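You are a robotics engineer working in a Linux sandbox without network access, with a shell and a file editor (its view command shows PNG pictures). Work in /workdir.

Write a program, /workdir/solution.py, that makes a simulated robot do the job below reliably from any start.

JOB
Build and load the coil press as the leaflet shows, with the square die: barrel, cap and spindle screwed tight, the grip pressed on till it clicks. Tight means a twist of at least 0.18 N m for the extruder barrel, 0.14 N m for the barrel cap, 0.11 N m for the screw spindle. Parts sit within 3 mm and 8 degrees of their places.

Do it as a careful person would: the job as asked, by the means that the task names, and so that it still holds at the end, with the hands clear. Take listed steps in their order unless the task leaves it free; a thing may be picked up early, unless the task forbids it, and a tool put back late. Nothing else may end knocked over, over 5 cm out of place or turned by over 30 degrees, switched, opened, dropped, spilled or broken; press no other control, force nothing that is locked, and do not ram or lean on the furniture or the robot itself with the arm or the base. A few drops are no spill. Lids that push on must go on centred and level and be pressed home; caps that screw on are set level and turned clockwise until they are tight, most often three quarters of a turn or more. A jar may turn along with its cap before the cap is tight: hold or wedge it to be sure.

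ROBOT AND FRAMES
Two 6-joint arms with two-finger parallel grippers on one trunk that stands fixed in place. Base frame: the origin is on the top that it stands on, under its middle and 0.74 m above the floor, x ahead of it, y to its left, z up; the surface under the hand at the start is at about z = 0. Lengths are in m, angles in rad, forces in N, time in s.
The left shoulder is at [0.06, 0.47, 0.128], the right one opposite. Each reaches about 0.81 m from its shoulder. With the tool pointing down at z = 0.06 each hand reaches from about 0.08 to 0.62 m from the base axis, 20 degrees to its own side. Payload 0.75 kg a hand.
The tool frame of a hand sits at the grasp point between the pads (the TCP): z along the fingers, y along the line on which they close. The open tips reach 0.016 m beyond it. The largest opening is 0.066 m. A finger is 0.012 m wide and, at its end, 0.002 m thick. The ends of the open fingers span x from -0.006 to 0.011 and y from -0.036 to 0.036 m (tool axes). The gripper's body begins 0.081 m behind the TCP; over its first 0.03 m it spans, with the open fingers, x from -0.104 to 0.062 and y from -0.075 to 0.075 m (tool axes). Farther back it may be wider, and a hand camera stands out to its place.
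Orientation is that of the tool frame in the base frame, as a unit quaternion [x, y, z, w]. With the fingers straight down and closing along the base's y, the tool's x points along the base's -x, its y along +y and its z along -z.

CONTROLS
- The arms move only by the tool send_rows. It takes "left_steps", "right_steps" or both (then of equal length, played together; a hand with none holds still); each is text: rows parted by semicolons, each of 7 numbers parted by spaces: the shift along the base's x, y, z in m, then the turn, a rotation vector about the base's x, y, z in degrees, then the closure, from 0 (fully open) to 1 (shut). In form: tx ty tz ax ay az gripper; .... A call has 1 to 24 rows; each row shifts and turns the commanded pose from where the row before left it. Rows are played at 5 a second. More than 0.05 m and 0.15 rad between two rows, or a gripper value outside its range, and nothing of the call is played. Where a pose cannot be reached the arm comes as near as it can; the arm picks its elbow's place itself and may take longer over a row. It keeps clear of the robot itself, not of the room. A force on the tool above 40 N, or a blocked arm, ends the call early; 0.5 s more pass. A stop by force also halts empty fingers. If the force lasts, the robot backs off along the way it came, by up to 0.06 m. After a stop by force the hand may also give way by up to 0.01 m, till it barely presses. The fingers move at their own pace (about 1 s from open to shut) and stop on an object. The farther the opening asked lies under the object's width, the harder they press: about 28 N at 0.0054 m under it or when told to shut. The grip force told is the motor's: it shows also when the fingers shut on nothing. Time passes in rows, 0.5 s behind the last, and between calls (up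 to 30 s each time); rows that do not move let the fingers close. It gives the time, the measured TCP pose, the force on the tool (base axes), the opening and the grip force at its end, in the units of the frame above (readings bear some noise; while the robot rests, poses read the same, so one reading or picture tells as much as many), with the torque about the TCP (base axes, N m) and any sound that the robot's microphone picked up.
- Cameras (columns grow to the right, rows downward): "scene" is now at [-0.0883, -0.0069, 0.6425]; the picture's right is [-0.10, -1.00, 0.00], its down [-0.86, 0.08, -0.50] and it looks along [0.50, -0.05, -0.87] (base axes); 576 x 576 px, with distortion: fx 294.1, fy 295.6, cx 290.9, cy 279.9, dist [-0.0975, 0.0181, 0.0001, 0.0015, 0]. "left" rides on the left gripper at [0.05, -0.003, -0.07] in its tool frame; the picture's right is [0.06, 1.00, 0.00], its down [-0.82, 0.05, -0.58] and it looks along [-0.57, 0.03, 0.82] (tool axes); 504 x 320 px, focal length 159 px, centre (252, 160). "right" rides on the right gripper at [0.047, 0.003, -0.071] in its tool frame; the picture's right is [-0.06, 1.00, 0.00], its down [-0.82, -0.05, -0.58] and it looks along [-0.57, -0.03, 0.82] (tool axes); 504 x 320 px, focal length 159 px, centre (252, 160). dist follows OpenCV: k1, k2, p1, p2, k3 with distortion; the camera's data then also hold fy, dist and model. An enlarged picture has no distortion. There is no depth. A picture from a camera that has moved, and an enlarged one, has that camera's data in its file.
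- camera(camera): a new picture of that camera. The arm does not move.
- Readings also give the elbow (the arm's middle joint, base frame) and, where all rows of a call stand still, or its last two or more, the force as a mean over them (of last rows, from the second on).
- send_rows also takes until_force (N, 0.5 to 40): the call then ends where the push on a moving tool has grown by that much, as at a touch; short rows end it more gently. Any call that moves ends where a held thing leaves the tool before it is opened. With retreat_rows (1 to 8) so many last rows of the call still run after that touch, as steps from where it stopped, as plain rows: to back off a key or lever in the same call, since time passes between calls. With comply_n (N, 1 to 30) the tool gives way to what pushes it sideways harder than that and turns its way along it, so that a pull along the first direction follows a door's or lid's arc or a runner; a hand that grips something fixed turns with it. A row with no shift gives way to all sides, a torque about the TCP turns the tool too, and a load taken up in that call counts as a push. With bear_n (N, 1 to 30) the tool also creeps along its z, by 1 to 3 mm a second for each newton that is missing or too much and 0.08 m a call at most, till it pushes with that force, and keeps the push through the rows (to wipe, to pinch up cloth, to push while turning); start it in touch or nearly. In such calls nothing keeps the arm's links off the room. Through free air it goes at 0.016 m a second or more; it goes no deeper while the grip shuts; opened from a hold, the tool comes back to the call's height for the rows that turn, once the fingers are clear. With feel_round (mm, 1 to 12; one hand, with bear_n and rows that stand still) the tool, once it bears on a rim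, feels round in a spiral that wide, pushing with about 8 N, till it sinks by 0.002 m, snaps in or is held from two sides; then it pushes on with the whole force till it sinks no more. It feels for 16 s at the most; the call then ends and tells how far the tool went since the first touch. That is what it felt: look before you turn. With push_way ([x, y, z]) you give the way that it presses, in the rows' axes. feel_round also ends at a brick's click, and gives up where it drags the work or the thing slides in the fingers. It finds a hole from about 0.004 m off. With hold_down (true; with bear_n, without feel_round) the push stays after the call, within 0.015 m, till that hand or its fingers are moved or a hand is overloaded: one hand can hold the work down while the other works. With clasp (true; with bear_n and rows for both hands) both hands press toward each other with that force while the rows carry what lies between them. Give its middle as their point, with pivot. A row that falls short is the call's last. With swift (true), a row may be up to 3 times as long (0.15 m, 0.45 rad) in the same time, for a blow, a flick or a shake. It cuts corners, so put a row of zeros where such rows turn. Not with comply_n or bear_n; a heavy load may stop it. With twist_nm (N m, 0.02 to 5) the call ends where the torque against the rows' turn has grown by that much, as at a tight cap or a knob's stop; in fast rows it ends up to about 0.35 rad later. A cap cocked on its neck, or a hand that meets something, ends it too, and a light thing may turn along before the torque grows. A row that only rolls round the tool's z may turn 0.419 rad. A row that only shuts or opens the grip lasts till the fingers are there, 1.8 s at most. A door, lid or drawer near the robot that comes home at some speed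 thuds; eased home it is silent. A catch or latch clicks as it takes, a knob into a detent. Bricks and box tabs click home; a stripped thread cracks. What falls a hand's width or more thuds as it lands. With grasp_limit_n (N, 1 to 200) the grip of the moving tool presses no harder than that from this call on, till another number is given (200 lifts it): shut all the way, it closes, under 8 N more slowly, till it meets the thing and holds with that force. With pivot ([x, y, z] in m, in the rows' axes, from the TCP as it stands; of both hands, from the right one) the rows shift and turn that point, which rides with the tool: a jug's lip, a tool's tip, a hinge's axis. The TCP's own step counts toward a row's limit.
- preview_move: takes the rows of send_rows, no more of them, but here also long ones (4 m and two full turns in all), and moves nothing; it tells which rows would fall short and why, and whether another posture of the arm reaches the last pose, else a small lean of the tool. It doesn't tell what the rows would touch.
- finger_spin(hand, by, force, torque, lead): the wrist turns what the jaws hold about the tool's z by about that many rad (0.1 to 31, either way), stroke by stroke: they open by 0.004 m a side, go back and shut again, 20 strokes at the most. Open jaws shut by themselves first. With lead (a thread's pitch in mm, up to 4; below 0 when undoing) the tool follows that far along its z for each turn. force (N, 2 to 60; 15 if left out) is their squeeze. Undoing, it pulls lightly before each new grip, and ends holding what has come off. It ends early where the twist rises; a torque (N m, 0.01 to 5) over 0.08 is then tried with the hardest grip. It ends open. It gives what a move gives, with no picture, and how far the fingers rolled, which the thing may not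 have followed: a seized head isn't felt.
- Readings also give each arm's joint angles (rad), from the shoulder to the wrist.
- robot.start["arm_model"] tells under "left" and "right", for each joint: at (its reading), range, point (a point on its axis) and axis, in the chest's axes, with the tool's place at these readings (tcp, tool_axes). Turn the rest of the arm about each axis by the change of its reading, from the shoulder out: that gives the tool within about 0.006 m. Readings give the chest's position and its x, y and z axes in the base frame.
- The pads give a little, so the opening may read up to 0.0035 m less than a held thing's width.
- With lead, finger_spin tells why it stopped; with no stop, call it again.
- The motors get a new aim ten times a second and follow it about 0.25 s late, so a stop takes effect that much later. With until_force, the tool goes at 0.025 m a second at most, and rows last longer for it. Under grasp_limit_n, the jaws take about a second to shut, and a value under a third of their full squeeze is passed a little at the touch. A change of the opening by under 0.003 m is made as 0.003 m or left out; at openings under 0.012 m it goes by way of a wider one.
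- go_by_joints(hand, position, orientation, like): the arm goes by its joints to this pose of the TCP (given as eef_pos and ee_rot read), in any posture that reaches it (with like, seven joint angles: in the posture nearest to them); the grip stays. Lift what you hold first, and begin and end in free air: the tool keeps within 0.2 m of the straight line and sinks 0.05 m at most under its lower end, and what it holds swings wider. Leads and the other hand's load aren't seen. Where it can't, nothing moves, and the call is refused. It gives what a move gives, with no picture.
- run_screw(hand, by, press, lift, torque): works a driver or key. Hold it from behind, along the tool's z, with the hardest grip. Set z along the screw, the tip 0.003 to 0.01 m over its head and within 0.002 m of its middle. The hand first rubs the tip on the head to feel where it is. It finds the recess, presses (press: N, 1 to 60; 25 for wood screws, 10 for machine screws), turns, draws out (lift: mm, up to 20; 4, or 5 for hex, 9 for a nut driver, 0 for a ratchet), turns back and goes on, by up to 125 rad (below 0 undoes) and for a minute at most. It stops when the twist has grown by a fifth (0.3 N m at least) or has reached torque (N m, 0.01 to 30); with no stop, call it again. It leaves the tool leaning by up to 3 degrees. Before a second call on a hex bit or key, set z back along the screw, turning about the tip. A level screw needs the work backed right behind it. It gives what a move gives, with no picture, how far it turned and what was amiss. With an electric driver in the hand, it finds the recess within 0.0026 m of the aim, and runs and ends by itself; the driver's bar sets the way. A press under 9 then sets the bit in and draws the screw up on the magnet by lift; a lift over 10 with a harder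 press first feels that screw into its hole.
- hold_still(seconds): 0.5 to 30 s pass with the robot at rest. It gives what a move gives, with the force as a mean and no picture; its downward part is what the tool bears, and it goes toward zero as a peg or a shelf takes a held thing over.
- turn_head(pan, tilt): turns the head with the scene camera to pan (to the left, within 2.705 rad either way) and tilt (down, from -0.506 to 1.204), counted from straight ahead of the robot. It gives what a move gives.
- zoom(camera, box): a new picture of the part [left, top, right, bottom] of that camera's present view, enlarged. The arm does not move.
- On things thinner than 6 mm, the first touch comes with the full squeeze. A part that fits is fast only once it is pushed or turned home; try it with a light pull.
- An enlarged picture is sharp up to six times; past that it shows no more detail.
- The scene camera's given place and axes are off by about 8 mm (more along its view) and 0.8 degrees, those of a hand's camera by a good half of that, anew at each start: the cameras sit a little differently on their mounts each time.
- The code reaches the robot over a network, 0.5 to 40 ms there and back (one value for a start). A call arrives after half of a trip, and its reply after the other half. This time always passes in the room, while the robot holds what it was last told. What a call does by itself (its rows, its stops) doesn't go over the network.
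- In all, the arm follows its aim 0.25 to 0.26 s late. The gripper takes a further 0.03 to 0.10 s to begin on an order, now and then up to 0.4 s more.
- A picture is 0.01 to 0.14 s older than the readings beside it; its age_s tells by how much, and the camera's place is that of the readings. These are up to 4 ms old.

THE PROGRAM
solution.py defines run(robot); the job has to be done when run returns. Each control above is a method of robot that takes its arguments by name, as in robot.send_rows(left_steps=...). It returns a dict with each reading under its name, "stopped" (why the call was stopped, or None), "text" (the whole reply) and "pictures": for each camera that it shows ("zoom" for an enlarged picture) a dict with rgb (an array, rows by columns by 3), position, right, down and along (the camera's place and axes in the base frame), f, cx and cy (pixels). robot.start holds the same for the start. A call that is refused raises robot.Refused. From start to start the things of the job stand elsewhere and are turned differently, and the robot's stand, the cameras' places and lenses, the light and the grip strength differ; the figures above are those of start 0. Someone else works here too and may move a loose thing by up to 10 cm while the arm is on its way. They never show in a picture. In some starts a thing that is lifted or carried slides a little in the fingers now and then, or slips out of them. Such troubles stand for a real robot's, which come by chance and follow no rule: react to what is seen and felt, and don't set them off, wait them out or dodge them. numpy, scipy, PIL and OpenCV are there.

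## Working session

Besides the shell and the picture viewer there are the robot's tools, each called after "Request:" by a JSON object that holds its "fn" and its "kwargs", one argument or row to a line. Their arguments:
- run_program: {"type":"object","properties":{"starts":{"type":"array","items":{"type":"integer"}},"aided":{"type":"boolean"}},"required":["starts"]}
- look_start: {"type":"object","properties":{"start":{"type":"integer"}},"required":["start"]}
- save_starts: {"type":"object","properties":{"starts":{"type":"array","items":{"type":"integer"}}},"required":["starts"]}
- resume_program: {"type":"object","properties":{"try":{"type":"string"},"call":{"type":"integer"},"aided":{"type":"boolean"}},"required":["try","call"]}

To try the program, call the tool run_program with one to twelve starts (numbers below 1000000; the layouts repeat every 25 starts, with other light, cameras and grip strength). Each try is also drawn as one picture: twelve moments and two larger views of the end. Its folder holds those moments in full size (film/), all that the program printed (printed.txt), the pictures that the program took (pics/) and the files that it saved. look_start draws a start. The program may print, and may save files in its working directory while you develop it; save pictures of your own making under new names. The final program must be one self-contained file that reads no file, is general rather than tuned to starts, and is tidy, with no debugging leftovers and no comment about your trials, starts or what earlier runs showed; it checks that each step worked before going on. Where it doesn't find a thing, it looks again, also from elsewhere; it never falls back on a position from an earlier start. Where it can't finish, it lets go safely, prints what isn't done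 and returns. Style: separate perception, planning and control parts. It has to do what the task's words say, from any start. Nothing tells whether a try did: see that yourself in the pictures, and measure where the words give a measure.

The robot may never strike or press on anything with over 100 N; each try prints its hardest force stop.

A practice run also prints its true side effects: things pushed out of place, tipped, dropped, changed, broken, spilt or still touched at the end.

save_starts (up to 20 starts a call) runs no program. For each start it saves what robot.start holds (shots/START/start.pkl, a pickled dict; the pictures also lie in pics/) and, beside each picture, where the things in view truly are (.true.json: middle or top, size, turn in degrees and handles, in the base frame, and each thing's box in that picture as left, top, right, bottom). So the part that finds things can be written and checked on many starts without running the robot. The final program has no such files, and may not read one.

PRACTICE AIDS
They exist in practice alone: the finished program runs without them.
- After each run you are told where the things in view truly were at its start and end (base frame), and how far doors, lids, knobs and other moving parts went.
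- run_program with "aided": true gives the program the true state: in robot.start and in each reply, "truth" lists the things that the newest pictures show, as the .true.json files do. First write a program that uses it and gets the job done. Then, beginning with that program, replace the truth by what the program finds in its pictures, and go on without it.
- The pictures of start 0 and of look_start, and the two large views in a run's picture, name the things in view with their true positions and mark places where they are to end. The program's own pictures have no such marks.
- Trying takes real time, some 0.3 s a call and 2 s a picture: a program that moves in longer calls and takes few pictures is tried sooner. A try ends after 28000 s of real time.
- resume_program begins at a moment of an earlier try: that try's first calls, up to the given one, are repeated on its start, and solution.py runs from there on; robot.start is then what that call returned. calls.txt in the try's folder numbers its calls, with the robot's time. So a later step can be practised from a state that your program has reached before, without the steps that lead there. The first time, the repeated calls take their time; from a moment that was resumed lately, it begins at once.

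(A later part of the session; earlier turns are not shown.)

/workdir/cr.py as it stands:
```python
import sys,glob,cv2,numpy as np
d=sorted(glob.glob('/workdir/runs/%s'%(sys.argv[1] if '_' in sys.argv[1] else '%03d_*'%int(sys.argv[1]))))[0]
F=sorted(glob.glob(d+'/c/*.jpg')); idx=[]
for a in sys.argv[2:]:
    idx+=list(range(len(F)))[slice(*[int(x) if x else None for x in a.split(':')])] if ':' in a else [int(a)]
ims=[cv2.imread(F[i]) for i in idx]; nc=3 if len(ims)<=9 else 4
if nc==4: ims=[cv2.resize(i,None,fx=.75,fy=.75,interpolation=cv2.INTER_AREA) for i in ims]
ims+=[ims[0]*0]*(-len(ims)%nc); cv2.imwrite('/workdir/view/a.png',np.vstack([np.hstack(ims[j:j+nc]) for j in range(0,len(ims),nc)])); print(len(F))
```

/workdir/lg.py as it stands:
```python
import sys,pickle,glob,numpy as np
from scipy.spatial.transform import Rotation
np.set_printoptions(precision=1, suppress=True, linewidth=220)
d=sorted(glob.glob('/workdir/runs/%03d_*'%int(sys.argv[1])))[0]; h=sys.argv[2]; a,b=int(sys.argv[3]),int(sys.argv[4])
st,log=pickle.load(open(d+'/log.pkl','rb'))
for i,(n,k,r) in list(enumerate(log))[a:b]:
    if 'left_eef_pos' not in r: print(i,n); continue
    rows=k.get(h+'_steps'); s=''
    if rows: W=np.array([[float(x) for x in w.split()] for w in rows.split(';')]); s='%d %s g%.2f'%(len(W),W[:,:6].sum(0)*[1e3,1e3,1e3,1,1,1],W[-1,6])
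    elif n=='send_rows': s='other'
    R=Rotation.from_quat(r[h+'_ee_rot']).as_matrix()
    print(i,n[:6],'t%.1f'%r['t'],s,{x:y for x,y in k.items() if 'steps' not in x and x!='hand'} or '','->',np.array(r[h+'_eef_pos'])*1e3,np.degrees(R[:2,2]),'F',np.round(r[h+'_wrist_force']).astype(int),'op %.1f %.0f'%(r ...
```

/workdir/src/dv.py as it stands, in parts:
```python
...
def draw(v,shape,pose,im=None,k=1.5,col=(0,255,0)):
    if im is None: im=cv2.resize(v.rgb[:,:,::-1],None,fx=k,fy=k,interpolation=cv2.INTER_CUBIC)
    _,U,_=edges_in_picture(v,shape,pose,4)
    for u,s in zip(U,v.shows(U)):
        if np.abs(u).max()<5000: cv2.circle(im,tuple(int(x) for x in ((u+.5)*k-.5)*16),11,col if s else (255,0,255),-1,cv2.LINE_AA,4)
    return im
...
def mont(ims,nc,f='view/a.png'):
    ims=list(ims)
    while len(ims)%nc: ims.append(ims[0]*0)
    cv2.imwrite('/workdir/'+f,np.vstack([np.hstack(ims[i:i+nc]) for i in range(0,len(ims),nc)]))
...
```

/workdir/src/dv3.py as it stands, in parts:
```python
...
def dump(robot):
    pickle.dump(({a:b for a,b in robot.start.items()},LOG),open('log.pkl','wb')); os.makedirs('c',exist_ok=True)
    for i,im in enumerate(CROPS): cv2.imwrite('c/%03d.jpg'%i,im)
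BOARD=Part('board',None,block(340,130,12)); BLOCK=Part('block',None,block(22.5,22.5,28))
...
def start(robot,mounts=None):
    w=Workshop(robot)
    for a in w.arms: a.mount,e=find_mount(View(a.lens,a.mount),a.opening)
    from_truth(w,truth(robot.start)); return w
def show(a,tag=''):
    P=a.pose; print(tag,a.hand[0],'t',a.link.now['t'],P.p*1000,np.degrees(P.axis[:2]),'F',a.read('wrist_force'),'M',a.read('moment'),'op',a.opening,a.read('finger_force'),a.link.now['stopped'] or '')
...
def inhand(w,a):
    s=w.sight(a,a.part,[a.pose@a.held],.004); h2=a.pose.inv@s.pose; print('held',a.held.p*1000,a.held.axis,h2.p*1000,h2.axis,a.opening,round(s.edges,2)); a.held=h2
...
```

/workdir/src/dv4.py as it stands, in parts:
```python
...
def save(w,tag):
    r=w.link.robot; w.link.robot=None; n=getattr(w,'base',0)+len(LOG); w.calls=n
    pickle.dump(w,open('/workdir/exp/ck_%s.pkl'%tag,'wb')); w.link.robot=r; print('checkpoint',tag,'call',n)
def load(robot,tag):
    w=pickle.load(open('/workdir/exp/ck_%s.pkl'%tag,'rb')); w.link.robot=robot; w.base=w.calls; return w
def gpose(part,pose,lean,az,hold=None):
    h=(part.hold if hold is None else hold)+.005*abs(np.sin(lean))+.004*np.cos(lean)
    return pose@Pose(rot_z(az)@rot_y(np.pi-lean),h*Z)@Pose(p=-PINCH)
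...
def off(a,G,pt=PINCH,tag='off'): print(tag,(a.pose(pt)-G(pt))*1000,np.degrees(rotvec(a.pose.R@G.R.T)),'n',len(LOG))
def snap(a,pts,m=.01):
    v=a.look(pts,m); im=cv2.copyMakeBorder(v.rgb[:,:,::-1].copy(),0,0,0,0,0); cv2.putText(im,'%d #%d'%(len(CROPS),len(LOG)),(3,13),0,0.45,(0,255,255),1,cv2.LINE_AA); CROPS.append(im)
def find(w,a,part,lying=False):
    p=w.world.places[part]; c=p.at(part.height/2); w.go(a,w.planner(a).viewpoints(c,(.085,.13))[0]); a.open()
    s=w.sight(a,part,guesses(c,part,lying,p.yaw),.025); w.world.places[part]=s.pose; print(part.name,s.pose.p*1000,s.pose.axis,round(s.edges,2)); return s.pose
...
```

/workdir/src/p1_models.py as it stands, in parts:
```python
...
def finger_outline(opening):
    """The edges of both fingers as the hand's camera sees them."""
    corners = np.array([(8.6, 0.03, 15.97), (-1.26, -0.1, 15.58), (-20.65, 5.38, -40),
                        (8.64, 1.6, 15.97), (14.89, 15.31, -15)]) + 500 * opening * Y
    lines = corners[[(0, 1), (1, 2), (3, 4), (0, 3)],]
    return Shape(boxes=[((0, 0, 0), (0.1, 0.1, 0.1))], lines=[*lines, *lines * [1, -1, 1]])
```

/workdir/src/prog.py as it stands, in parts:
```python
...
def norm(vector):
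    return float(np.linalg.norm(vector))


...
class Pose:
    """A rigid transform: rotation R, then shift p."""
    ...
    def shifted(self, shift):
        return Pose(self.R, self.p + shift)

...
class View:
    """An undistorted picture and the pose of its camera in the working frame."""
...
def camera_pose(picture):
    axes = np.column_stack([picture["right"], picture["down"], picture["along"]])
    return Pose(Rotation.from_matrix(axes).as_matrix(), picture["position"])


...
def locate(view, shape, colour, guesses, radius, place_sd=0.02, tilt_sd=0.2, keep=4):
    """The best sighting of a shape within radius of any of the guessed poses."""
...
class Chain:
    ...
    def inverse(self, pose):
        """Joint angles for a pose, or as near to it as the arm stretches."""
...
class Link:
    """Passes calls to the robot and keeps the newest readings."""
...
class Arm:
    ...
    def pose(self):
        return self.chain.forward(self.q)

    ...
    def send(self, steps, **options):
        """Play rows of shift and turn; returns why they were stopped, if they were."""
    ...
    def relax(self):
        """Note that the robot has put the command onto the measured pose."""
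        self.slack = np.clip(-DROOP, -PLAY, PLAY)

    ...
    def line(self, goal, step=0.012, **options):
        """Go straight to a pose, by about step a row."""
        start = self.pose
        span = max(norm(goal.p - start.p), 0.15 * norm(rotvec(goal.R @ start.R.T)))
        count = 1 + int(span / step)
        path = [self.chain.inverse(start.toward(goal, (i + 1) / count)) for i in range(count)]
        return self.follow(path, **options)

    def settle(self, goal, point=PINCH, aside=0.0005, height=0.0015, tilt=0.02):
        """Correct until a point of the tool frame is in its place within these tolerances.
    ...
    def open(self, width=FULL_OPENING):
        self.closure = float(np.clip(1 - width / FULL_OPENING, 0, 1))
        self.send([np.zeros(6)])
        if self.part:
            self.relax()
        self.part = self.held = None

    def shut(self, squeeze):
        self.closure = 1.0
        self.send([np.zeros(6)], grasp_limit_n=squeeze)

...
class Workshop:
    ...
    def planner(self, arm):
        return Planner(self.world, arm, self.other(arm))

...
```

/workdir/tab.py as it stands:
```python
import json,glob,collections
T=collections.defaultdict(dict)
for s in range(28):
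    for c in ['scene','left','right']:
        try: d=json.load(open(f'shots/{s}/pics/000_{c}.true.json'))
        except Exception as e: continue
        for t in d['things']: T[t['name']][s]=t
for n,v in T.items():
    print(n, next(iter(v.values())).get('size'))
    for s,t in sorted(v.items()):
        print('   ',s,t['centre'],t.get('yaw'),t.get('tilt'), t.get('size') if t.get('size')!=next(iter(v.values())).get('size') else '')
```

Request:
{"fn": "run_program", "kwargs": {
  "starts": [0],
  "aided": true
}}

```text
start 0: the program ran to its end; ended at 117 s after 96 calls; force stops 0; side effects: none; picture: runs/018_start0/film.png
truly, at the start (base frame, m): extruder stand middle [0.53, -0.075, 0.046], turned 90.0 degrees; sealing ring middle [0.49, -0.345, 0.023], turned 90.0 degrees; square die middle [0.58, -0.295, 0.023], turned 90.0 degrees; terracotta clay plug middle [0.366, 0.052, 0.018], turned -136.0 degrees; white clay plug middle [0.351, 0.12, 0.016], turned 93.0 degrees; extruder piston middle [0.573, 0.119, 0.022], turned -99.0 degrees; extruder barrel middle [0.436, -0.255, 0.037], turned -52.0 degrees; barrel cap middle [0.395, -0.042, 0.023], turned 157.0 degrees; screw spindle middle [0.446, 0.288, 0.012], turned 10.0 degrees; black hand grip middle [0.549, 0.27, 0.021], turned 152.0 degrees; coil press leaflet middle [0.207, -0.02, 0.133], turned 91.0 degrees; coil press ware board middle [0.51, -0.075, 0.02], turned 90.0 degrees; strap die middle [0.58, -0.225, 0.023], turned 90.0 degrees; teal t-shirt middle [0.382, 0.415, 0.035], its own corners (two of the hem, then the upper outer ends) [[0.462, 0.409, 0.002], [0.383, 0.389, 0.001], [0.364, 0.513, 0.001], [0.442, 0.342, 0.003]], the middle of its top edge [0.289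, 0.467, 0.002], 18% lying open; round die middle [0.58, -0.365, 0.023], turned 90.0 degrees; blue towel middle [0.323, -0.541, 0.019], its own corners [[0.266, -0.623, 0.001], [0.216, -0.476, 0.002], [0.312, -0.466, 0.029], [0.437, -0.581, 0.001]], 25% lying open
truly, at the end (base frame, m): extruder stand middle [0.53, -0.075, 0.046], turned 90.0 degrees; sealing ring middle [0.49, -0.345, 0.023], turned 90.0 degrees; square die middle [0.58, -0.295, 0.023], turned 90.0 degrees; terracotta clay plug middle [0.366, 0.052, 0.018], turned -136.0 degrees; white clay plug middle [0.351, 0.12, 0.016], turned 93.0 degrees; extruder piston middle [0.573, 0.119, 0.022], turned -99.0 degrees; extruder barrel middle [0.436, -0.255, 0.037], turned -52.0 degrees; barrel cap middle [0.395, -0.042, 0.023], turned 157.0 degrees; screw spindle middle [0.446, 0.288, 0.012], turned 10.0 degrees; black hand grip middle [0.549, 0.27, 0.021], turned 152.0 degrees; coil press ware board middle [0.51, -0.075, 0.02], turned 90.0 degrees; strap die middle [0.58, -0.225, 0.023], turned 90.0 degrees; coil press leaflet middle [0.207, -0.02, 0.133], turned 91.0 degrees; round die middle [0.58, -0.365, 0.023], turned 90.0 degrees; teal t-shirt middle [0.382, 0.415, 0.035], its own corners (two of the hem, then the upper outer ends) [[0.462, 0.409, 0.002], [0.383, 0.389, 0.001], [0.364, 0.513, 0.001], [0.442, 0.342, 0.003]], the middle of its top edge [0.289, 0.467, 0.002], 18% lying open
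-2    -2    -2    -2
down .5
     0.1   0.1   0.1   0.1   0.4   0.4   0.4   0.7   0.6   0.3   0.3   0.5   0.6   0.3   0.3   0.4   0.7   0.4   0.3   0.5
     0.0   0.0   0.0   0.1   0.3   0.3   0.5   0.8   0.7   0.7   0.6   0.8   0.7   0.6   0.6   0.4   0.6   0.1   0.2   0.3
    -0.1  -0.2  -0.4  -0.6  -0.5  -0.7  -0.9  -0.9  -1.4  -2.6  -3.0  -3.0  -3.3  -4.5  -4.9  -5.3  -5.8  -7.0  -8.2  -8.3
  j     0     0     0     0     0     2     2     2     2     2     2     2     2     2     2     4     4     4     4     4
  j     0     0     0     2     2     2     2     4     4     7     7     9     9    12    12    14    16    19    23    23
  j     0     0     0     0    -1    -3    -3    -7    -7   -10   -10   -12   -12   -15   -15   -15   -19   -22   -24   -28
down .5 norest
     0.0  -0.2  -0.1   0.1   0.0   0.1   0.0  -0.1  -0.3  -0.4  -0.4  -0.5
     0.0  -0.1  -0.1  -0.1  -0.1  -0.4  -0.3  -0.3  -0.5  -0.6  -0.6  -0.7
    -0.2  -0.6  -0.7  -2.0  -2.3  -3.4  -4.4  -4.7  -6.1  -6.4  -6.6  -6.8
  j     0     0     0     0     0     0     0     0     0     0     1     1
  j     2     2     2     7     7    10    14    14    19    19    19    19
  j     0     0    -1    -7    -7    -8   -12   -12   -15   -15   -15   -17
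down .5 until
     0.0   0.1   0.4   0.5   0.5   0.8   0.8   0.3   0.2   0.4   0.4   0.6   0.6   1.0   1.0   0.9
     0.0   0.0   0.2   0.4   0.3   0.6   0.6   0.0  -0.1   0.1   0.2   0.4   0.4   0.8   0.8   0.9
    -0.2  -0.3  -0.2  -0.1  -0.4  -0.7  -1.0  -3.5  -3.8  -4.0  -4.1  -4.1  -4.2  -3.9  -4.2  -4.8
  j     0     0     0     0     0     0     0     2     2     2     2     2     2     2     4     4
  j     0     0     2     2     2     4     4    10    12    12    12    12    12    12    12    14
  j     0     0    -4    -5    -5    -7    -9   -14   -14   -14   -14   -16   -16   -21   -21   -21
away and back
    -1.3  -1.3  -0.7   0.2  -0.5  -0.7  -1.6  -0.3
    -0.9  -1.0  -0.4   0.0  -0.8  -1.1  -1.5  -0.6
    -2.9  -2.2  -0.4   1.0  -3.7  -4.2  -6.3  -1.1
  j     0     0     0     0     0     0     0     0
  j     5     3    -2    -5     9    12    16     2
  j     2     5     7     3    -7    -9    -7     0
away and back slow
     0.3   0.2  -0.1  -0.3   0.4   0.7   0.3   0.9
     0.2   0.2   0.7   0.9   1.0   1.1   0.8   0.5
    -0.2  -2.2  -0.7  -1.2   0.7   0.9  -0.9   0.1
  j     0     0     0     2     2     2     2     2
  j     0     5     0     1    -4    -6    -2    -6
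  j    -3    -7    -2    -3    -2    -2    -2     2
```

```bash
cd /workdir && head -21 runs/018_start0/printed.txt; python - <<'E'
import pickle,numpy as np
s,l=pickle.load(open('/workdir/runs/018_start0/log.pkl','rb'))
print([round(r['t'],1) for _,_,r in l[:40]])
E
```

```text
zero
     0.2   0.4   0.5   0.8   0.9   1.0
     0.1   0.1   0.1  -0.1  -0.1  -0.1
     0.1   0.1   0.2   0.2   0.2   0.2
  j     0     0     0     0     2     2
  j    -2    -2    -2    -2    -2    -4
  j    -2    -2    -2    -2    -2    -2
tiny
     0.1   0.2   0.4   0.5   0.6   0.7   0.8   0.8   0.9   1.2   1.3   1.3
     0.0   0.1   0.2   0.2   0.3   0.3   0.3   0.3   0.3   0.5   0.5   0.5
    -0.1   0.0   0.1   0.2   0.2   0.2   0.2   0.1   0.1   0.0  -0.1  -0.1
  j     0     0     0     0     2     2     2     2     2     2     2     3
  j     0     0     0    -1    -1    -1    -1    -1    -3    -3    -3    -3
  j     0     0     0     0     0     0     0     0     0     0     0     0
tinyrot
     0.1   0.1   0.2   0.2   0.3   0.1   0.2   0.2   0.2   0.3   0.3   0.3
     0.1   0.1   0.1   0.1   0.1  -0.2  -0.2  -0.2  -0.2  -0.2  -0.2  -0.2
    -0.1  -0.2  -0.2  -0.3  -0.4  -0.3  -0.3  -0.4  -0.5  -0.6  -0.7  -0.7
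  j     0     0     0     0     0     0     0     0     2     2     2     2
  j     0     0     0     0     0     0     0     0    -2    -2    -2    -2
  j     0    -2    -2    -2    -2    -2    -2    -2    -2    -2    -2    -2
[3.6, 5.7, 6.7, 7.6, 8.5, 9.4, 10.3, 11.3, 12.2, 13.1, 14.0, 14.9, 15.9, 16.8, 17.7, 18.6, 19.6, 20.5, 21.4, 22.3, 23.3, 24.2, 25.1, 26.0, 26.9, 27.9, 28.8, 29.7, 30.6, 31.6, 32.5, 33.4, 34.3, 35.4, 36.3, 37.2, 38.1, 39.0, 40.0, 40.9]
```

```bash
cd /workdir && cat > solution.py <<'E'
import sys; sys.path.insert(0,'/workdir/src')
from dv4 import *
def run(robot):
    try:
        a=Arm(Link(type('R',(),{'start':{**pickle.load(open('/workdir/shots/0/start.pkl','rb')),**{k:v for k,v in robot.start.items() if k!='pictures'}},'send_rows':staticmethod(robot.send_rows)})),'right'); ch=a.chain
        z=np.zeros(6); e=np.eye(6); tang=np.r_[0,0,0,-.64,.77,0]
        def test(tag,step,rows=1,n=10):
            a.send([step*.01/max(norm(step[:3]),norm(step[3:])*.3)/10]*10+[z]); Q=[]
            for i in range(n): a.send([step]*rows+[z]); Q.append(a.q*1e3)
            Q=np.array(Q); r=Q-np.polyval(np.polyfit(range(n),Q,2),np.arange(n)[:,None]); print(tag,'sd',r.std(0).round(1),'q4',np.diff(Q[:,4]).round(0))
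        sg=1
        for s in (.3,.6,.9,1.2,2,4):
            test('shift %g'%s,-sg*e[2]*s/1e3); sg=-sg
        for s in (.03,.06,.09,.12,.2,.5):
            test('turn %g'%s,sg*tang*np.radians(s)); sg=-sg
        test('6x shift .5',-e[2]*.0005,6); test('6x turn .05',tang*np.radians(.05),6)
    finally: dump(robot)
E
```

```text
(no output)
```

Request:
{"fn": "resume_program", "kwargs": {
  "try": "018_start0",
  "call": 2
}}

```text
start 0: the program ran to its end; ended at 193 s after 154 calls; force stops 0; side effects: none; picture: runs/019_start0/film.png
truly, at the start (base frame, m): extruder stand middle [0.53, -0.075, 0.046], turned 90.0 degrees; sealing ring middle [0.49, -0.345, 0.023], turned 90.0 degrees; square die middle [0.58, -0.295, 0.023], turned 90.0 degrees; terracotta clay plug middle [0.366, 0.052, 0.018], turned -136.0 degrees; white clay plug middle [0.351, 0.12, 0.016], turned 93.0 degrees; extruder piston middle [0.573, 0.119, 0.022], turned -99.0 degrees; extruder barrel middle [0.436, -0.255, 0.037], turned -52.0 degrees; barrel cap middle [0.395, -0.042, 0.023], turned 157.0 degrees; screw spindle middle [0.446, 0.288, 0.012], turned 10.0 degrees; black hand grip middle [0.549, 0.27, 0.021], turned 152.0 degrees; coil press leaflet middle [0.207, -0.02, 0.133], turned 91.0 degrees; coil press ware board middle [0.51, -0.075, 0.02], turned 90.0 degrees; strap die middle [0.58, -0.225, 0.023], turned 90.0 degrees; teal t-shirt middle [0.382, 0.415, 0.035], its own corners (two of the hem, then the upper outer ends) [[0.462, 0.409, 0.002], [0.383, 0.389, 0.001], [0.364, 0.513, 0.001], [0.442, 0.342, 0.003]], the middle of its top edge [0.289, 0.467, 0.002], 18% lying open; round die middle [0.58, -0.365, 0.023], turned 90.0 degrees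; blue towel middle [0.323, -0.541, 0.019], its own corners [[0.266, -0.623, 0.001], [0.216, -0.476, 0.002], [0.312, -0.466, 0.029], [0.437, -0.581, 0.001]], 25% lying open
truly, at the end (base frame, m): extruder stand middle [0.53, -0.075, 0.046], turned 90.0 degrees; sealing ring middle [0.49, -0.345, 0.023], turned 90.0 degrees; square die middle [0.58, -0.295, 0.023], turned 90.0 degrees; terracotta clay plug middle [0.366, 0.052, 0.018], turned -136.0 degrees; white clay plug middle [0.351, 0.12, 0.016], turned 93.0 degrees; extruder piston middle [0.573, 0.119, 0.022], turned -99.0 degrees; extruder barrel middle [0.436, -0.255, 0.037], turned -52.0 degrees; barrel cap middle [0.395, -0.042, 0.023], turned 157.0 degrees; screw spindle middle [0.446, 0.288, 0.012], turned 10.0 degrees; black hand grip middle [0.549, 0.27, 0.021], turned 152.0 degrees; coil press ware board middle [0.51, -0.075, 0.02], turned 90.0 degrees; strap die middle [0.58, -0.225, 0.023], turned 90.0 degrees; coil press leaflet middle [0.207, -0.02, 0.133], turned 91.0 degrees; round die middle [0.58, -0.365, 0.023], turned 90.0 degrees; teal t-shirt middle [0.382, 0.415, 0.035], its own corners (two of the hem, then the upper outer ends) [[0.462, 0.409, 0.002], [0.383, 0.389, 0.001], [0.364, 0.513, 0.001], [0.442, 0.342, 0.003]], the middle of its top edge [0.289, 0.467, 0.002], 18% lying open
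shift 0.3 sd [0.1 0.3 0.6 0.5 1.1 0.9] q4 [ 1. -4.  2. -4.  2. -0. -0. -1. -0.]
shift 0.6 sd [0.2 0.4 2.3 1.2 1.8 1.1] q4 [ 3.  7.  1. -1.  0.  2.  4.  3.  1.]
shift 0.9 sd [0.2 0.4 2.2 0.7 2.5 0.9] q4 [ -3.   2.  -5.  -7.   3. -10.  -1.   1. -10.]
shift 1.2 sd [0.3 0.5 1.4 0.7 1.2 1.1] q4 [4. 5. 1. 5. 3. 4. 8. 4. 3.]
shift 2 sd [0.2 0.4 2.2 0.2 1.9 0.3] q4 [ -9.  -8.  -6.  -7.  -5.  -6.  -1. -10.  -8.]
shift 4 sd [0.3 0.4 2.9 0.8 2.2 0.7] q4 [13. 12. 13. 19.  9. 15. 17.  8. 11.]
turn 0.03 sd [0.2 1.  2.1 0.6 2.8 0.3] q4 [ 3. -0. -0. -0.  1. -4. 13. -4.  1.]
turn 0.06 sd [0.2 0.5 1.  0.6 1.9 0.4] q4 [ 1.  1.  1. -4.  0. -7. -0. -0. -0.]
turn 0.09 sd [0.3 0.4 1.6 0.4 2.7 0.9] q4 [ 1. 10.  2.  0. 13.  1.  1.  0.  0.]
turn 0.12 sd [0.2 0.4 3.1 0.7 4.  0.9] q4 [ -1.  -0. -17.  -3.   0.   0.  -5.   0. -11.]
turn 0.2 sd [0.2 0.9 3.1 0.5 3.  1. ] q4 [ 5.  5. 14. -3. 10. 12.  1. 15.  3.]
turn 0.5 sd [0.3 1.2 4.8 1.2 4.8 1.2] q4 [-31.   0. -22. -21. -11. -10. -23.  -8. -19.]
6x shift .5 sd [0.4 0.4 3.3 1.1 2.5 1.7] q4 [-15.  -8. -10.  -9.  -5. -11. -15. -10.  -4.]
6x turn .05 sd [0.1 1.2 3.3 0.8 4.  0.9] q4 [22.  2.  5.  6. 17.  7. 12.  4. 12.]
```

```bash
cd /workdir
cat >> src/dv4.py <<'E'
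def feel(a,n=8,r=4):
    rep=a.link('send_rows',**{a.hand+'_steps':';'.join(['0 0 0 0 0 0 %.3f'%a.closure]*2)},bear_n=n,feel_round=r,push_way=[0,0,-1]); a.relax()
    print([l for l in rep['text'].split('\n') if not l.startswith(('left','right','chest','head'))]); show(a,'felt')
E
cat > solution.py <<'E'
import sys; sys.path.insert(0,'/workdir/src')
from dv4 import *
def run(robot):
    try:
        w=load(robot,'cal0'); A,a=w.arms
        p=find(w,a,RING); p=Pose(p=p.at(.005)-.005*Z)
        G=gpose(RING,p,.25,0,-.001); print('gap',w.planner(a).gap(a.chain.inverse(G),ignore=[RING,BOARD]))
        w.go(a,G.shifted(-G.axis*.04)); a.line(G.shifted(-G.axis*.004)); a.settle(G,aside=.001,height=.001); off(a,G); pt=np.array([a.pose(PINCH)])
        a.shut(4); show(a,'shut'); snap(a,pt,.04)
        for i in range(3): a.send([np.zeros(6)]*2); show(a,'wait')
        for i in range(3): a.line(a.pose.shifted(.005*Z),.002); show(a,'up')
        snap(a,np.array([a.pose(PINCH)]),.04)
        if a.opening<.03:
            a.open(); a.line(G); a.settle(G,aside=.001,height=.001); off(a,G); a.shut(10); show(a,'shut'); snap(a,pt,.04)
            for i in range(3): a.line(a.pose.shifted(.005*Z),.002); show(a,'up')
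            snap(a,np.array([a.pose(PINCH)]),.04)
        a.part=RING; a.held=G.inv@p; a.line(a.pose.shifted(.03*Z)); inhand(w,a); save(w,'ringheld')
    finally: dump(robot)
E
```

```text
(no output)
```

Request:
{"fn": "resume_program", "kwargs": {
  "try": "016_start0",
  "call": 22
}}

```text
start 0: the program ran to its end; ended at 105 s after 32 calls; force stops 0; side effects: none; picture: runs/020_start0/film.png
truly, at the start (base frame, m): extruder stand middle [0.53, -0.075, 0.046], turned 90.0 degrees; sealing ring middle [0.49, -0.345, 0.023], turned 90.0 degrees; square die middle [0.58, -0.295, 0.023], turned 90.0 degrees; terracotta clay plug middle [0.366, 0.052, 0.018], turned -136.0 degrees; white clay plug middle [0.351, 0.12, 0.016], turned 93.0 degrees; extruder piston middle [0.573, 0.119, 0.022], turned -99.0 degrees; extruder barrel middle [0.436, -0.255, 0.037], turned -52.0 degrees; barrel cap middle [0.395, -0.042, 0.023], turned 157.0 degrees; screw spindle middle [0.446, 0.288, 0.012], turned 10.0 degrees; black hand grip middle [0.549, 0.27, 0.021], turned 152.0 degrees; coil press leaflet middle [0.207, -0.02, 0.133], turned 91.0 degrees; coil press ware board middle [0.51, -0.075, 0.02], turned 90.0 degrees; strap die middle [0.58, -0.225, 0.023], turned 90.0 degrees; teal t-shirt middle [0.382, 0.415, 0.035], its own corners (two of the hem, then the upper outer ends) [[0.462, 0.409, 0.002], [0.383, 0.389, 0.001], [0.364, 0.513, 0.001], [0.442, 0.342, 0.003]], the middle of its top edge [0.289, 0.467, 0.002], 18% lying open; round die middle [0.58, -0.365, 0.023], turned 90.0 degrees; blue towel middle [0.323, -0.541, 0.019], its own corners [[0.266, -0.623, 0.001], [0.216, -0.476, 0.002], [0.312, -0.466, 0.029], [0.437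, -0.581, 0.001]], 25% lying open
truly, at the end (base frame, m): extruder stand middle [0.53, -0.075, 0.046], turned 90.0 degrees; sealing ring middle [0.496, -0.339, 0.02], turned 75.0 degrees; square die middle [0.58, -0.295, 0.023], turned 90.0 degrees; terracotta clay plug middle [0.366, 0.052, 0.018], turned -137.0 degrees; white clay plug middle [0.351, 0.12, 0.016], turned 93.0 degrees; extruder piston middle [0.573, 0.119, 0.022], turned -99.0 degrees; extruder barrel middle [0.457, -0.239, 0.037], turned 30.0 degrees; barrel cap middle [0.395, -0.042, 0.023], turned 157.0 degrees; screw spindle middle [0.446, 0.288, 0.012], turned 10.0 degrees; black hand grip middle [0.549, 0.27, 0.021], turned 152.0 degrees; round die middle [0.58, -0.365, 0.023], turned 90.0 degrees; strap die middle [0.58, -0.225, 0.023], turned 90.0 degrees; blue towel middle [0.323, -0.541, 0.019], its own corners [[0.266, -0.623, 0.001], [0.216, -0.476, 0.002], [0.312, -0.466, 0.029], [0.437, -0.581, 0.001]], 25% lying open; coil press ware board middle [0.51, -0.075, 0.02], turned 90.0 degrees; teal t-shirt middle [0.382, 0.415, 0.035], its own corners (two of the hem, then the upper outer ends) [[0.462, 0.409, 0.002], [0.383, 0.389, 0.001], [0.364, 0.513, 0.001], [0.442, 0.342, 0.003]], the middle of its top edge [0.289, 0.467, 0.002], 18% lying open; folded teal t-shirt middle [0.545, 0.668, 0.031], turned 91.0 degrees
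sealing ring [ 488.   -345.23   23.64] [0.   0.01 1.  ] 0.87
gap 0.0065816908287756985
off [0.08 0.54 0.06] [-0.3   0.63 -0.06] n 11
shut r t 85.6 [ 488.63 -344.32   40.2 ] [13.67 -0.43] F [-5.2, -1.2, 3.5] M [0.11, -0.05, -0.03] op 0.0551 4.9 
wait r t 86.5 [ 488.63 -344.32   40.1 ] [13.67 -0.43] F [-4.7, -1.1, 3.0] M [0.08, -0.06, -0.04] op 0.0551 5.3 
wait r t 87.5 [ 488.63 -344.32   40.  ] [13.67 -0.43] F [-4.0, -2.6, 3.6] M [0.11, -0.02, 0.03] op 0.0551 5.5 
wait r t 88.4 [ 488.62 -344.33   39.89] [13.67 -0.54] F [-4.6, -1.4, 3.7] M [0.1, -0.07, -0.05] op 0.0551 5.7 
up r t 90.2 [ 487.9  -343.53   41.91] [13.1  -0.53] F [0.6, -0.5, -2.0] M [0.17, -0.24, 0.05] op 0.0411 0.5 
up r t 91.4 [ 488.08 -343.11   43.41] [13.1  -0.51] F [-0.5, -0.3, -1.1] M [0.03, -0.26, 0.06] op 0.0244 0.0 stopped in row 1 (right hand): the held thing left the tool; the commanded pose is now the measured one
up r t 92.8 [ 490.82 -341.87   53.1 ] [13.66 -0.25] F [0.5, 1.2, -7.6] M [-0.04, -0.12, 0.01] op 0.0 22.0 
off [ 0.34 -0.12 -0.67] [ 0.22 -0.66  0.09] n 24
shut r t 98.9 [ 488.31 -344.46   39.51] [14.7   0.22] F [-8.8, -1.8, 3.8] M [0.25, -0.31, 0.04] op 0.0551 8.9 
up r t 100.9 [ 487.89 -340.87   46.43] [14.69  0.72] F [-2.2, 1.9, 1.5] M [0.1, 0.08, 0.06] op 0.0422 0.9 stopped in row 4 (right hand): the held thing left the tool; the commanded pose is now the measured one
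up r t 102.2 [ 490.8  -341.23   56.2 ] [15.25  0.77] F [0.5, -0.9, -8.7] M [0.15, -0.28, 0.04] op 0.0226 0.1 
up r t 103.6 [ 490.46 -341.08   60.69] [15.24  0.79] F [-0.5, -0.3, -8.1] M [0.18, -0.29, -0.06] op 0.0 13.3 
held [ 4.62  0.   15.98] [-0.25  0.   -0.97] [ 0.24  0.78 14.04] [-0.26 -0.07 -0.96] 0.0 0.17
checkpoint ringheld call 54
```

```bash
cd /workdir && python cr.py 20 0:6; python lg.py 20 right 0 32 | cut -c1-170
```

```text
6
0 send_r t71.0 24 [ -17.4 -118.3   12.5  -46.6  -58.    97.1] g0.00  -> [ 486.6 -298.7  133.1] [ 0.8 11.6] F [ 1  1 -9] op 65.9 0 
1 send_r t74.3 14 [ 23.2 -42.6 -46.5 -16.4  -1.1  29.9] g0.00  -> [ 507.5 -342.8  106.2] [ 0.7 -2.2] F [-14  -4  -2] op 65.9 0 
2 send_r t75.0 1 [0. 0. 0. 0. 0. 0.] g0.00  -> [ 507.6 -342.7  106.2] [ 0.7 -2.2] F [-7 -3  0] op 65.9 0 
3 zoom
4 send_r t78.1 11 [-30.   -0.7 -20.1   3.9 -15.4 -14.6] g0.00  -> [ 478.9 -343.    73.5] [14.3 -1.2] F [15  5 -2] op 65.9 0 
5 send_r t79.4 4 [ 10.   -3.5 -45.7  -0.5   1.4  -0.4] g0.00  -> [ 488.  -341.6   42. ] [14.7 -1. ] F [-4  0  4] op 65.9 0 
6 send_r t80.3 2 [ 2.2 -2.6 -4.4 -0.2 -0.   0.5] g0.00  -> [ 488.9 -346.    35.7] [14.2 -1.3] F [-10  -3   3] op 65.9 0 
7 send_r t81.3 2 [ 5.   3.3  5.7  0.6 -0.5  0.1] g0.00  -> [ 492.9 -343.6   39.3] [14.6 -0.8] F [-12  -3   0] op 65.9 0 
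8 send_r t82.2 2 [-2.6  0.3 -2.5 -0.6  0.7 -0.4] g0.00  -> [ 492.  -345.    39.1] [14.5 -1.1] F [-12  -5   1] op 65.9 0 
9 send_r t83.1 2 [-1.5  0.8 -1.6 -0.2  0.4  0.1] g0.00  -> [ 491.6 -343.4   39.1] [14.3 -1.3] F [-6 -3  1] op 65.9 0 
10 send_r t84.0 2 [-1.  -0.7 -1.5 -0.2  0.4 -0.1] g0.00  -> [ 490.5 -343.7   37.6] [14.  -1.5] F [-6 -2  2] op 65.9 0 
11 send_r t85.6 1 [0. 0. 0. 0. 0. 0.] g1.00 {'grasp_limit_n': 4} -> [ 490.4 -343.4   37.5] [14.1 -1.6] F [-5 -1  4] op 55.1 5 
12 zoom
13 send_r t86.5 2 [0. 0. 0. 0. 0. 0.] g1.00  -> [ 490.4 -343.4   37.4] [14.1 -1.6] F [-5 -1  3] op 55.1 5 
14 send_r t87.5 2 [0. 0. 0. 0. 0. 0.] g1.00  -> [ 490.4 -343.4   37.3] [14.1 -1.6] F [-4 -3  4] op 55.1 6 
15 send_r t88.4 2 [0. 0. 0. 0. 0. 0.] g1.00  -> [ 490.4 -343.4   37.2] [14.1 -1.7] F [-5 -1  4] op 55.1 6 
16 send_r t90.2 4 [ 2.7  1.6 20.2  0.8 -1.8  0.2] g1.00  -> [ 489.7 -342.7   39.2] [13.6 -1.7] F [ 1  0 -2] op 41.1 0 
17 send_r t91.4 4 [-0.1 -0.2  5.1 -0.  -0.   0. ] g1.00  -> [ 489.9 -342.3   40.7] [13.6 -1.7] F [ 0  0 -1] op 24.4 0 stopped in row 1 (right hand): the held thing left t
18 send_r t92.8 4 [ 6.   2.2 23.5  0.8 -2.3  0.1] g1.00  -> [ 492.7 -341.1   50.4] [14.1 -1.4] F [ 0  1 -8] op 0.0 22 
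19 zoom
20 send_r t94.3 1 [0. 0. 0. 0. 0. 0.] g0.00  -> [ 493.  -340.9   51.3] [14.1 -1.2] F [ 2  3 -6] op 65.9 0 
21 send_r t95.5 3 [ -8.2  -6.4 -32.7  -0.6   1.7  -0.5] g0.00  -> [ 489.3 -345.1   38.5] [14.8 -1.5] F [2 1 6] op 65.9 0 
22 send_r t96.4 2 [ 0.6  1.5 -1.   0.5 -0.   0.4] g0.00  -> [ 489.1 -344.1   36.8] [14.8 -0.9] F [-2  0  4] op 65.9 0 
23 send_r t97.3 2 [ 1.3 -0.7  0.4 -0.3 -0.4  0.3] g0.00  -> [ 490.4 -344.3   36.9] [15.2 -0.8] F [3 1 5] op 65.9 0 
24 send_r t98.9 1 [0. 0. 0. 0. 0. 0.] g1.00 {'grasp_limit_n': 10} -> [ 490.  -343.4   36.8] [15.1 -0.9] F [-9 -2  4] op 55.1 9 
25 zoom
26 send_r t100.9 4 [ 4.1  1.9 22.1  0.8 -1.9 -0.1] g1.00  -> [ 489.6 -339.9   43.7] [15.1 -0.4] F [-2  2  2] op 42.2 1 stopped in row 4 (right hand): the held thing left 
27 send_r t102.2 4 [ 5.9  2.2 23.6  0.8 -2.3  0.1] g1.00  -> [ 492.6 -340.3   53.5] [15.7 -0.4] F [ 0 -1 -9] op 22.6 0 
28 send_r t103.6 4 [-0.1 -0.2  5.  -0.  -0.  -0. ] g1.00  -> [ 492.3 -340.2   58. ] [15.7 -0.4] F [ 0  0 -8] op 0.0 13 
29 zoom
30 send_r t104.9 4 [-1.1 -0.7 30.2 -0.  -0.  -0.2] g1.00  -> [ 492.2 -340.5   88.8] [15.6 -0.5] F [ 1  0 -9] op 0.0 13 
31 zoom
```

View /workdir/view/a.png

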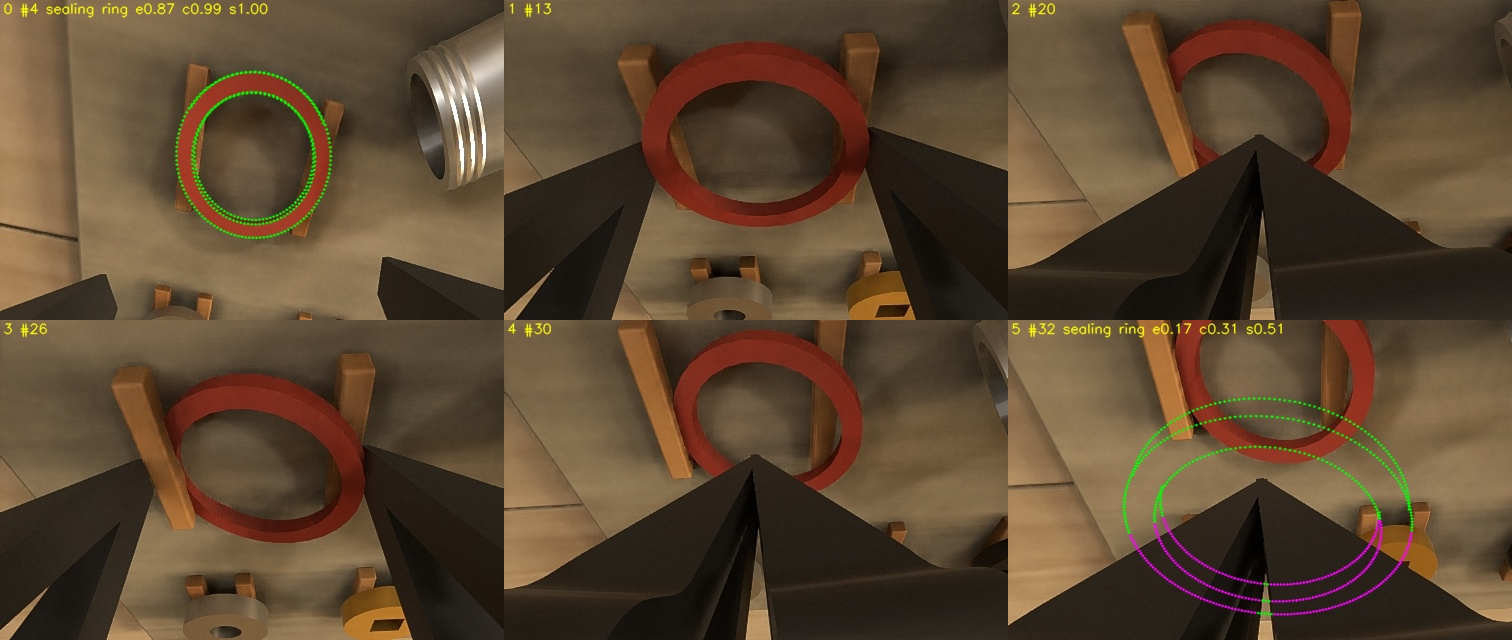

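```bash
cd /workdir && ls runs/020_start0/pics | grep zoom | tail -12 | tr '\n' ' '; cat > exp/e1.py <<'E'
import sys; sys.path.insert(0,'/workdir/src')
from dv4 import *
from PIL import Image
w=load(None,'cal0'); a=w.arms[1]
fs=sorted(glob.glob('runs/020_start0/pics/*zoom*.png'))[-6:]
def pic(f):
    d=json.load(open(f[:-4]+'.json')); return d,np.array(Image.open(f).convert('RGB'))
d,im=pic(fs[1]); print(d)
E
python exp/e1.py
```

```text
037_zoom.json 037_zoom.png 048_zoom.json 048_zoom.png 056_zoom.json 056_zoom.png 063_zoom.json 063_zoom.png 068_zoom.json 068_zoom.png 070_zoom.json 070_zoom.png {'position': [0.4267, -0.3397, 0.0949], 'right': [0.0254, 0.9994, -0.0221], 'down': [0.651, 0.0002, 0.7592], 'along': [0.7587, -0.0337, -0.6506], 'f': 361.1, 'cx': 272.6, 'cy': 194.4, 'age_s': 0.047}
```

```bash
cd /workdir && cat > exp/e1.py <<'E'
import sys; sys.path.insert(0,'/workdir/src')
from dv4 import *
from PIL import Image
w=load(None,'cal0'); a=w.arms[1]
fs=sorted(glob.glob('runs/020_start0/pics/*zoom*.png'))[-6:]
st,log=pickle.load(open('runs/020_start0/log.pkl','rb'))
def pic(f):
    d=json.load(open(f[:-4]+'.json')); d['rgb']=np.array(Image.open(f).convert('RGB')); return d
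ims=[]
for f,i in ((fs[0],2),(fs[1],11)):
    a.link.now=log[i][2]; v=View(pic(f),a.pose@a.mount)
    P=Pose(p=[.488,-.34523,.02364]); s=locate(v,RING.shape,'red',[P],.005); print(s.pose.p*1e3,s.pose.axis,s.edges,a.pose.inv(s.pose.p)*1e3, v.pose.p*1e3, camera_pose(pic(f)).p*1e3)
    im=draw(v,RING.shape,P,k=1.5); draw(v,finger_outline(a.opening),a.pose,im,col=(0,255,255)); ims.append(im)
    print('fingers',locate(v,finger_outline(a.opening),None,[a.pose],.003,.006,.004).pose.inv(a.pose.p)*1e3)
mont(ims,2); print(a.mount.p*1e3)
E
python exp/e1.py
```

```text
[ 488.   -345.23   23.63] [0.   0.01 1.  ] 0.8751098585428347 [17.78  1.96 86.02] [ 456.67 -347.65  176.27] [ 460.3 -350.   177.2]
fingers [-0.21  0.06  0.18]
[ 488.57 -344.79   22.1 ] [-0.02 -0.    1.  ] 0.8419859037838174 [ 4.38 -0.33 17.57] [ 425.8  -336.71   93.4 ] [ 426.7 -339.7   94.9]
fingers [ 0.05  0.12 -0.4 ]
[ 48.32   7.14 -66.71]
```

View /workdir/view/a.png

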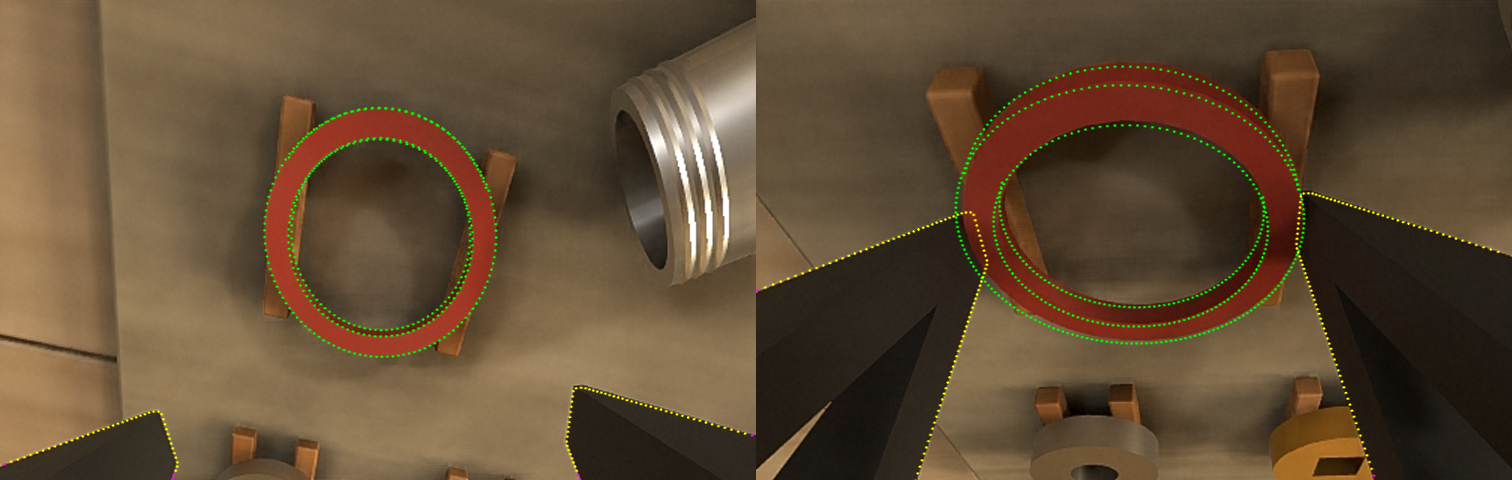

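```bash
cd /workdir && cat > solution.py <<'E'
import sys; sys.path.insert(0,'/workdir/src')
from dv4 import *
def run(robot):
    try:
        w=load(robot,'cal0'); A,a=w.arms
        p=find(w,a,RING); p=Pose(p=p.at(.005)-.005*Z)
        G=gpose(RING,p,.0,np.pi/2,-.002)
        w.go(a,G.shifted(-G.axis*.04)); a.line(G.shifted(-G.axis*.004)); a.settle(G,aside=.001,height=.001); off(a,G); pt=np.array([a.pose(PINCH)])
        a.shut(4); show(a,'shut'); snap(a,pt,.04)
        for i in range(3): a.line(a.pose.shifted(.005*Z),.002); show(a,'up')
        a.part=RING; a.held=G.inv@p; a.line(a.pose.shifted(.03*Z)); inhand(w,a); save(w,'ringheld')
        for f in (6,10,16,200):
            a.shut(f); a.send([np.zeros(6)]*3); show(a,f); inhand(w,a)
    finally: dump(robot)
E
```

```text
(no output)
```

Request:
{"fn": "resume_program", "kwargs": {
  "try": "016_start0",
  "call": 22
}}

```text
start 0: the program ran to its end; ended at 101 s after 28 calls; force stops 0; side effects: extruder seal is still touched; picture: runs/021_start0/film.png
truly, at the start (base frame, m): extruder stand middle [0.53, -0.075, 0.046], turned 90.0 degrees; sealing ring middle [0.49, -0.345, 0.023], turned 90.0 degrees; square die middle [0.58, -0.295, 0.023], turned 90.0 degrees; terracotta clay plug middle [0.366, 0.052, 0.018], turned -136.0 degrees; white clay plug middle [0.351, 0.12, 0.016], turned 93.0 degrees; extruder piston middle [0.573, 0.119, 0.022], turned -99.0 degrees; extruder barrel middle [0.436, -0.255, 0.037], turned -52.0 degrees; barrel cap middle [0.395, -0.042, 0.023], turned 157.0 degrees; screw spindle middle [0.446, 0.288, 0.012], turned 10.0 degrees; black hand grip middle [0.549, 0.27, 0.021], turned 152.0 degrees; coil press leaflet middle [0.207, -0.02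, 0.133], turned 91.0 degrees; coil press ware board middle [0.51, -0.075, 0.02], turned 90.0 degrees; strap die middle [0.58, -0.225, 0.023], turned 90.0 degrees; teal t-shirt middle [0.382, 0.415, 0.035], its own corners (two of the hem, then the upper outer ends) [[0.462, 0.409, 0.002], [0.383, 0.389, 0.001], [0.364, 0.513, 0.001], [0.442, 0.342, 0.003]], the middle of its top edge [0.289, 0.467, 0.002], 18% lying open; round die middle [0.58, -0.365, 0.023], turned 90.0 degrees; blue towel middle [0.323, -0.541, 0.019], its own corners [[0.266, -0.623, 0.001], [0.216, -0.476, 0.002], [0.312, -0.466, 0.029], [0.437, -0.581, 0.001]], 25% lying open
truly, at the end (base frame, m): extruder stand middle [0.53, -0.075, 0.046], turned 90.0 degrees; sealing ring middle [0.49, -0.345, 0.071], turned 88.0 degrees; square die middle [0.58, -0.295, 0.023], turned 90.0 degrees; terracotta clay plug middle [0.366, 0.052, 0.018], turned -136.0 degrees; white clay plug middle [0.351, 0.12, 0.016], turned 93.0 degrees; extruder piston middle [0.573, 0.119, 0.022], turned -99.0 degrees; extruder barrel middle [0.457, -0.239, 0.037], turned 30.0 degrees; barrel cap middle [0.395, -0.042, 0.023], turned 157.0 degrees; screw spindle middle [0.446, 0.288, 0.012], turned 10.0 degrees; black hand grip middle [0.549, 0.27, 0.021], turned 152.0 degrees; round die middle [0.58, -0.365, 0.023], turned 90.0 degrees; strap die middle [0.58, -0.225, 0.023], turned 90.0 degrees; blue towel middle [0.323, -0.541, 0.019], its own corners [[0.266, -0.623, 0.001], [0.216, -0.476, 0.002], [0.312, -0.466, 0.029], [0.437, -0.581, 0.001]], 25% lying open; coil press ware board middle [0.51, -0.075, 0.02], turned 90.0 degrees; teal t-shirt middle [0.382, 0.415, 0.035], its own corners (two of the hem, then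 the upper outer ends) [[0.462, 0.409, 0.002], [0.383, 0.389, 0.001], [0.364, 0.513, 0.001], [0.442, 0.342, 0.003]], the middle of its top edge [0.289, 0.467, 0.002], 18% lying open; folded teal t-shirt middle [0.545, 0.668, 0.031], turned 91.0 degrees
sealing ring [ 488.09 -345.01   23.79] [-0.  0.  1.] 0.87
off [ 0.17 -0.37 -0.19] [-0.21  0.27 -0.34] n 9
shut r t 87.0 [ 489.41 -341.45   38.09] [-0.11 -0.21] F [-10.5, -3.7, -0.6] M [0.02, -0.11, 0.05] op 0.03 3.9 
up r t 88.4 [ 488.26 -341.2    42.18] [-0.35 -0.28] F [6.7, 2.6, -5.7] M [-0.13, 0.16, -0.02] op 0.03 3.3 
up r t 89.7 [ 487.52 -341.28   47.46] [-0.12 -0.19] F [0.9, 0.3, -8.8] M [0.02, -0.34, 0.0] op 0.03 3.7 
up r t 91.0 [ 487.18 -341.65   52.06] [-0.2 -0.1] F [1.0, 0.4, -8.4] M [0.04, -0.33, 0.02] op 0.03 3.7 
held [ 3.6  0.  14. ] [-0.  0. -1.] [ 1.54  3.63 18.11] [ 0.1  -0.06 -0.99] 0.03 0.2
checkpoint ringheld call 38
6 r t 94.5 [ 487.6  -341.     83.01] [-0.13 -0.12] F [1.3, 0.5, -8.2] M [0.01, -0.26, 0.0] op 0.03 4.0 
held [ 1.54  3.63 18.11] [ 0.1  -0.06 -0.99] [ 5.11  9.02 14.3 ] [ 0.2  -0.   -0.98] 0.03 0.22
10 r t 96.6 [ 487.78 -340.89   85.51] [-0.13 -0.11] F [-0.1, -0.5, -6.0] M [0.12, -0.17, -0.05] op 0.0274 7.7 
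held [ 5.11  9.02 14.3 ] [ 0.2  -0.   -0.98] [ 5.35 10.02 17.55] [ 0.41  0.19 -0.89] 0.0274 0.24
16 r t 99.2 [ 487.88 -340.69   86.41] [-0.05 -0.03] F [5.1, 1.2, -3.6] M [0.06, 0.08, -0.03] op 0.0255 16.0 
held [ 5.35 10.02 17.55] [ 0.41  0.19 -0.89] [ 6.88 11.36 14.34] [ 0.56  0.17 -0.81] 0.0255 0.21
200 r t 101.3 [ 488.07 -340.59   86.9 ] [ 0.03 -0.11] F [7.6, 1.6, -3.7] M [0.01, 0.19, -0.03] op 0.0252 26.2 
held [ 6.88 11.36 14.34] [ 0.56  0.17 -0.81] [ 7.15 11.58 14.05] [ 0.59  0.17 -0.79] 0.0252 0.23
```

```bash
cd /workdir && python cr.py 21 1:7
```

```text
7
```

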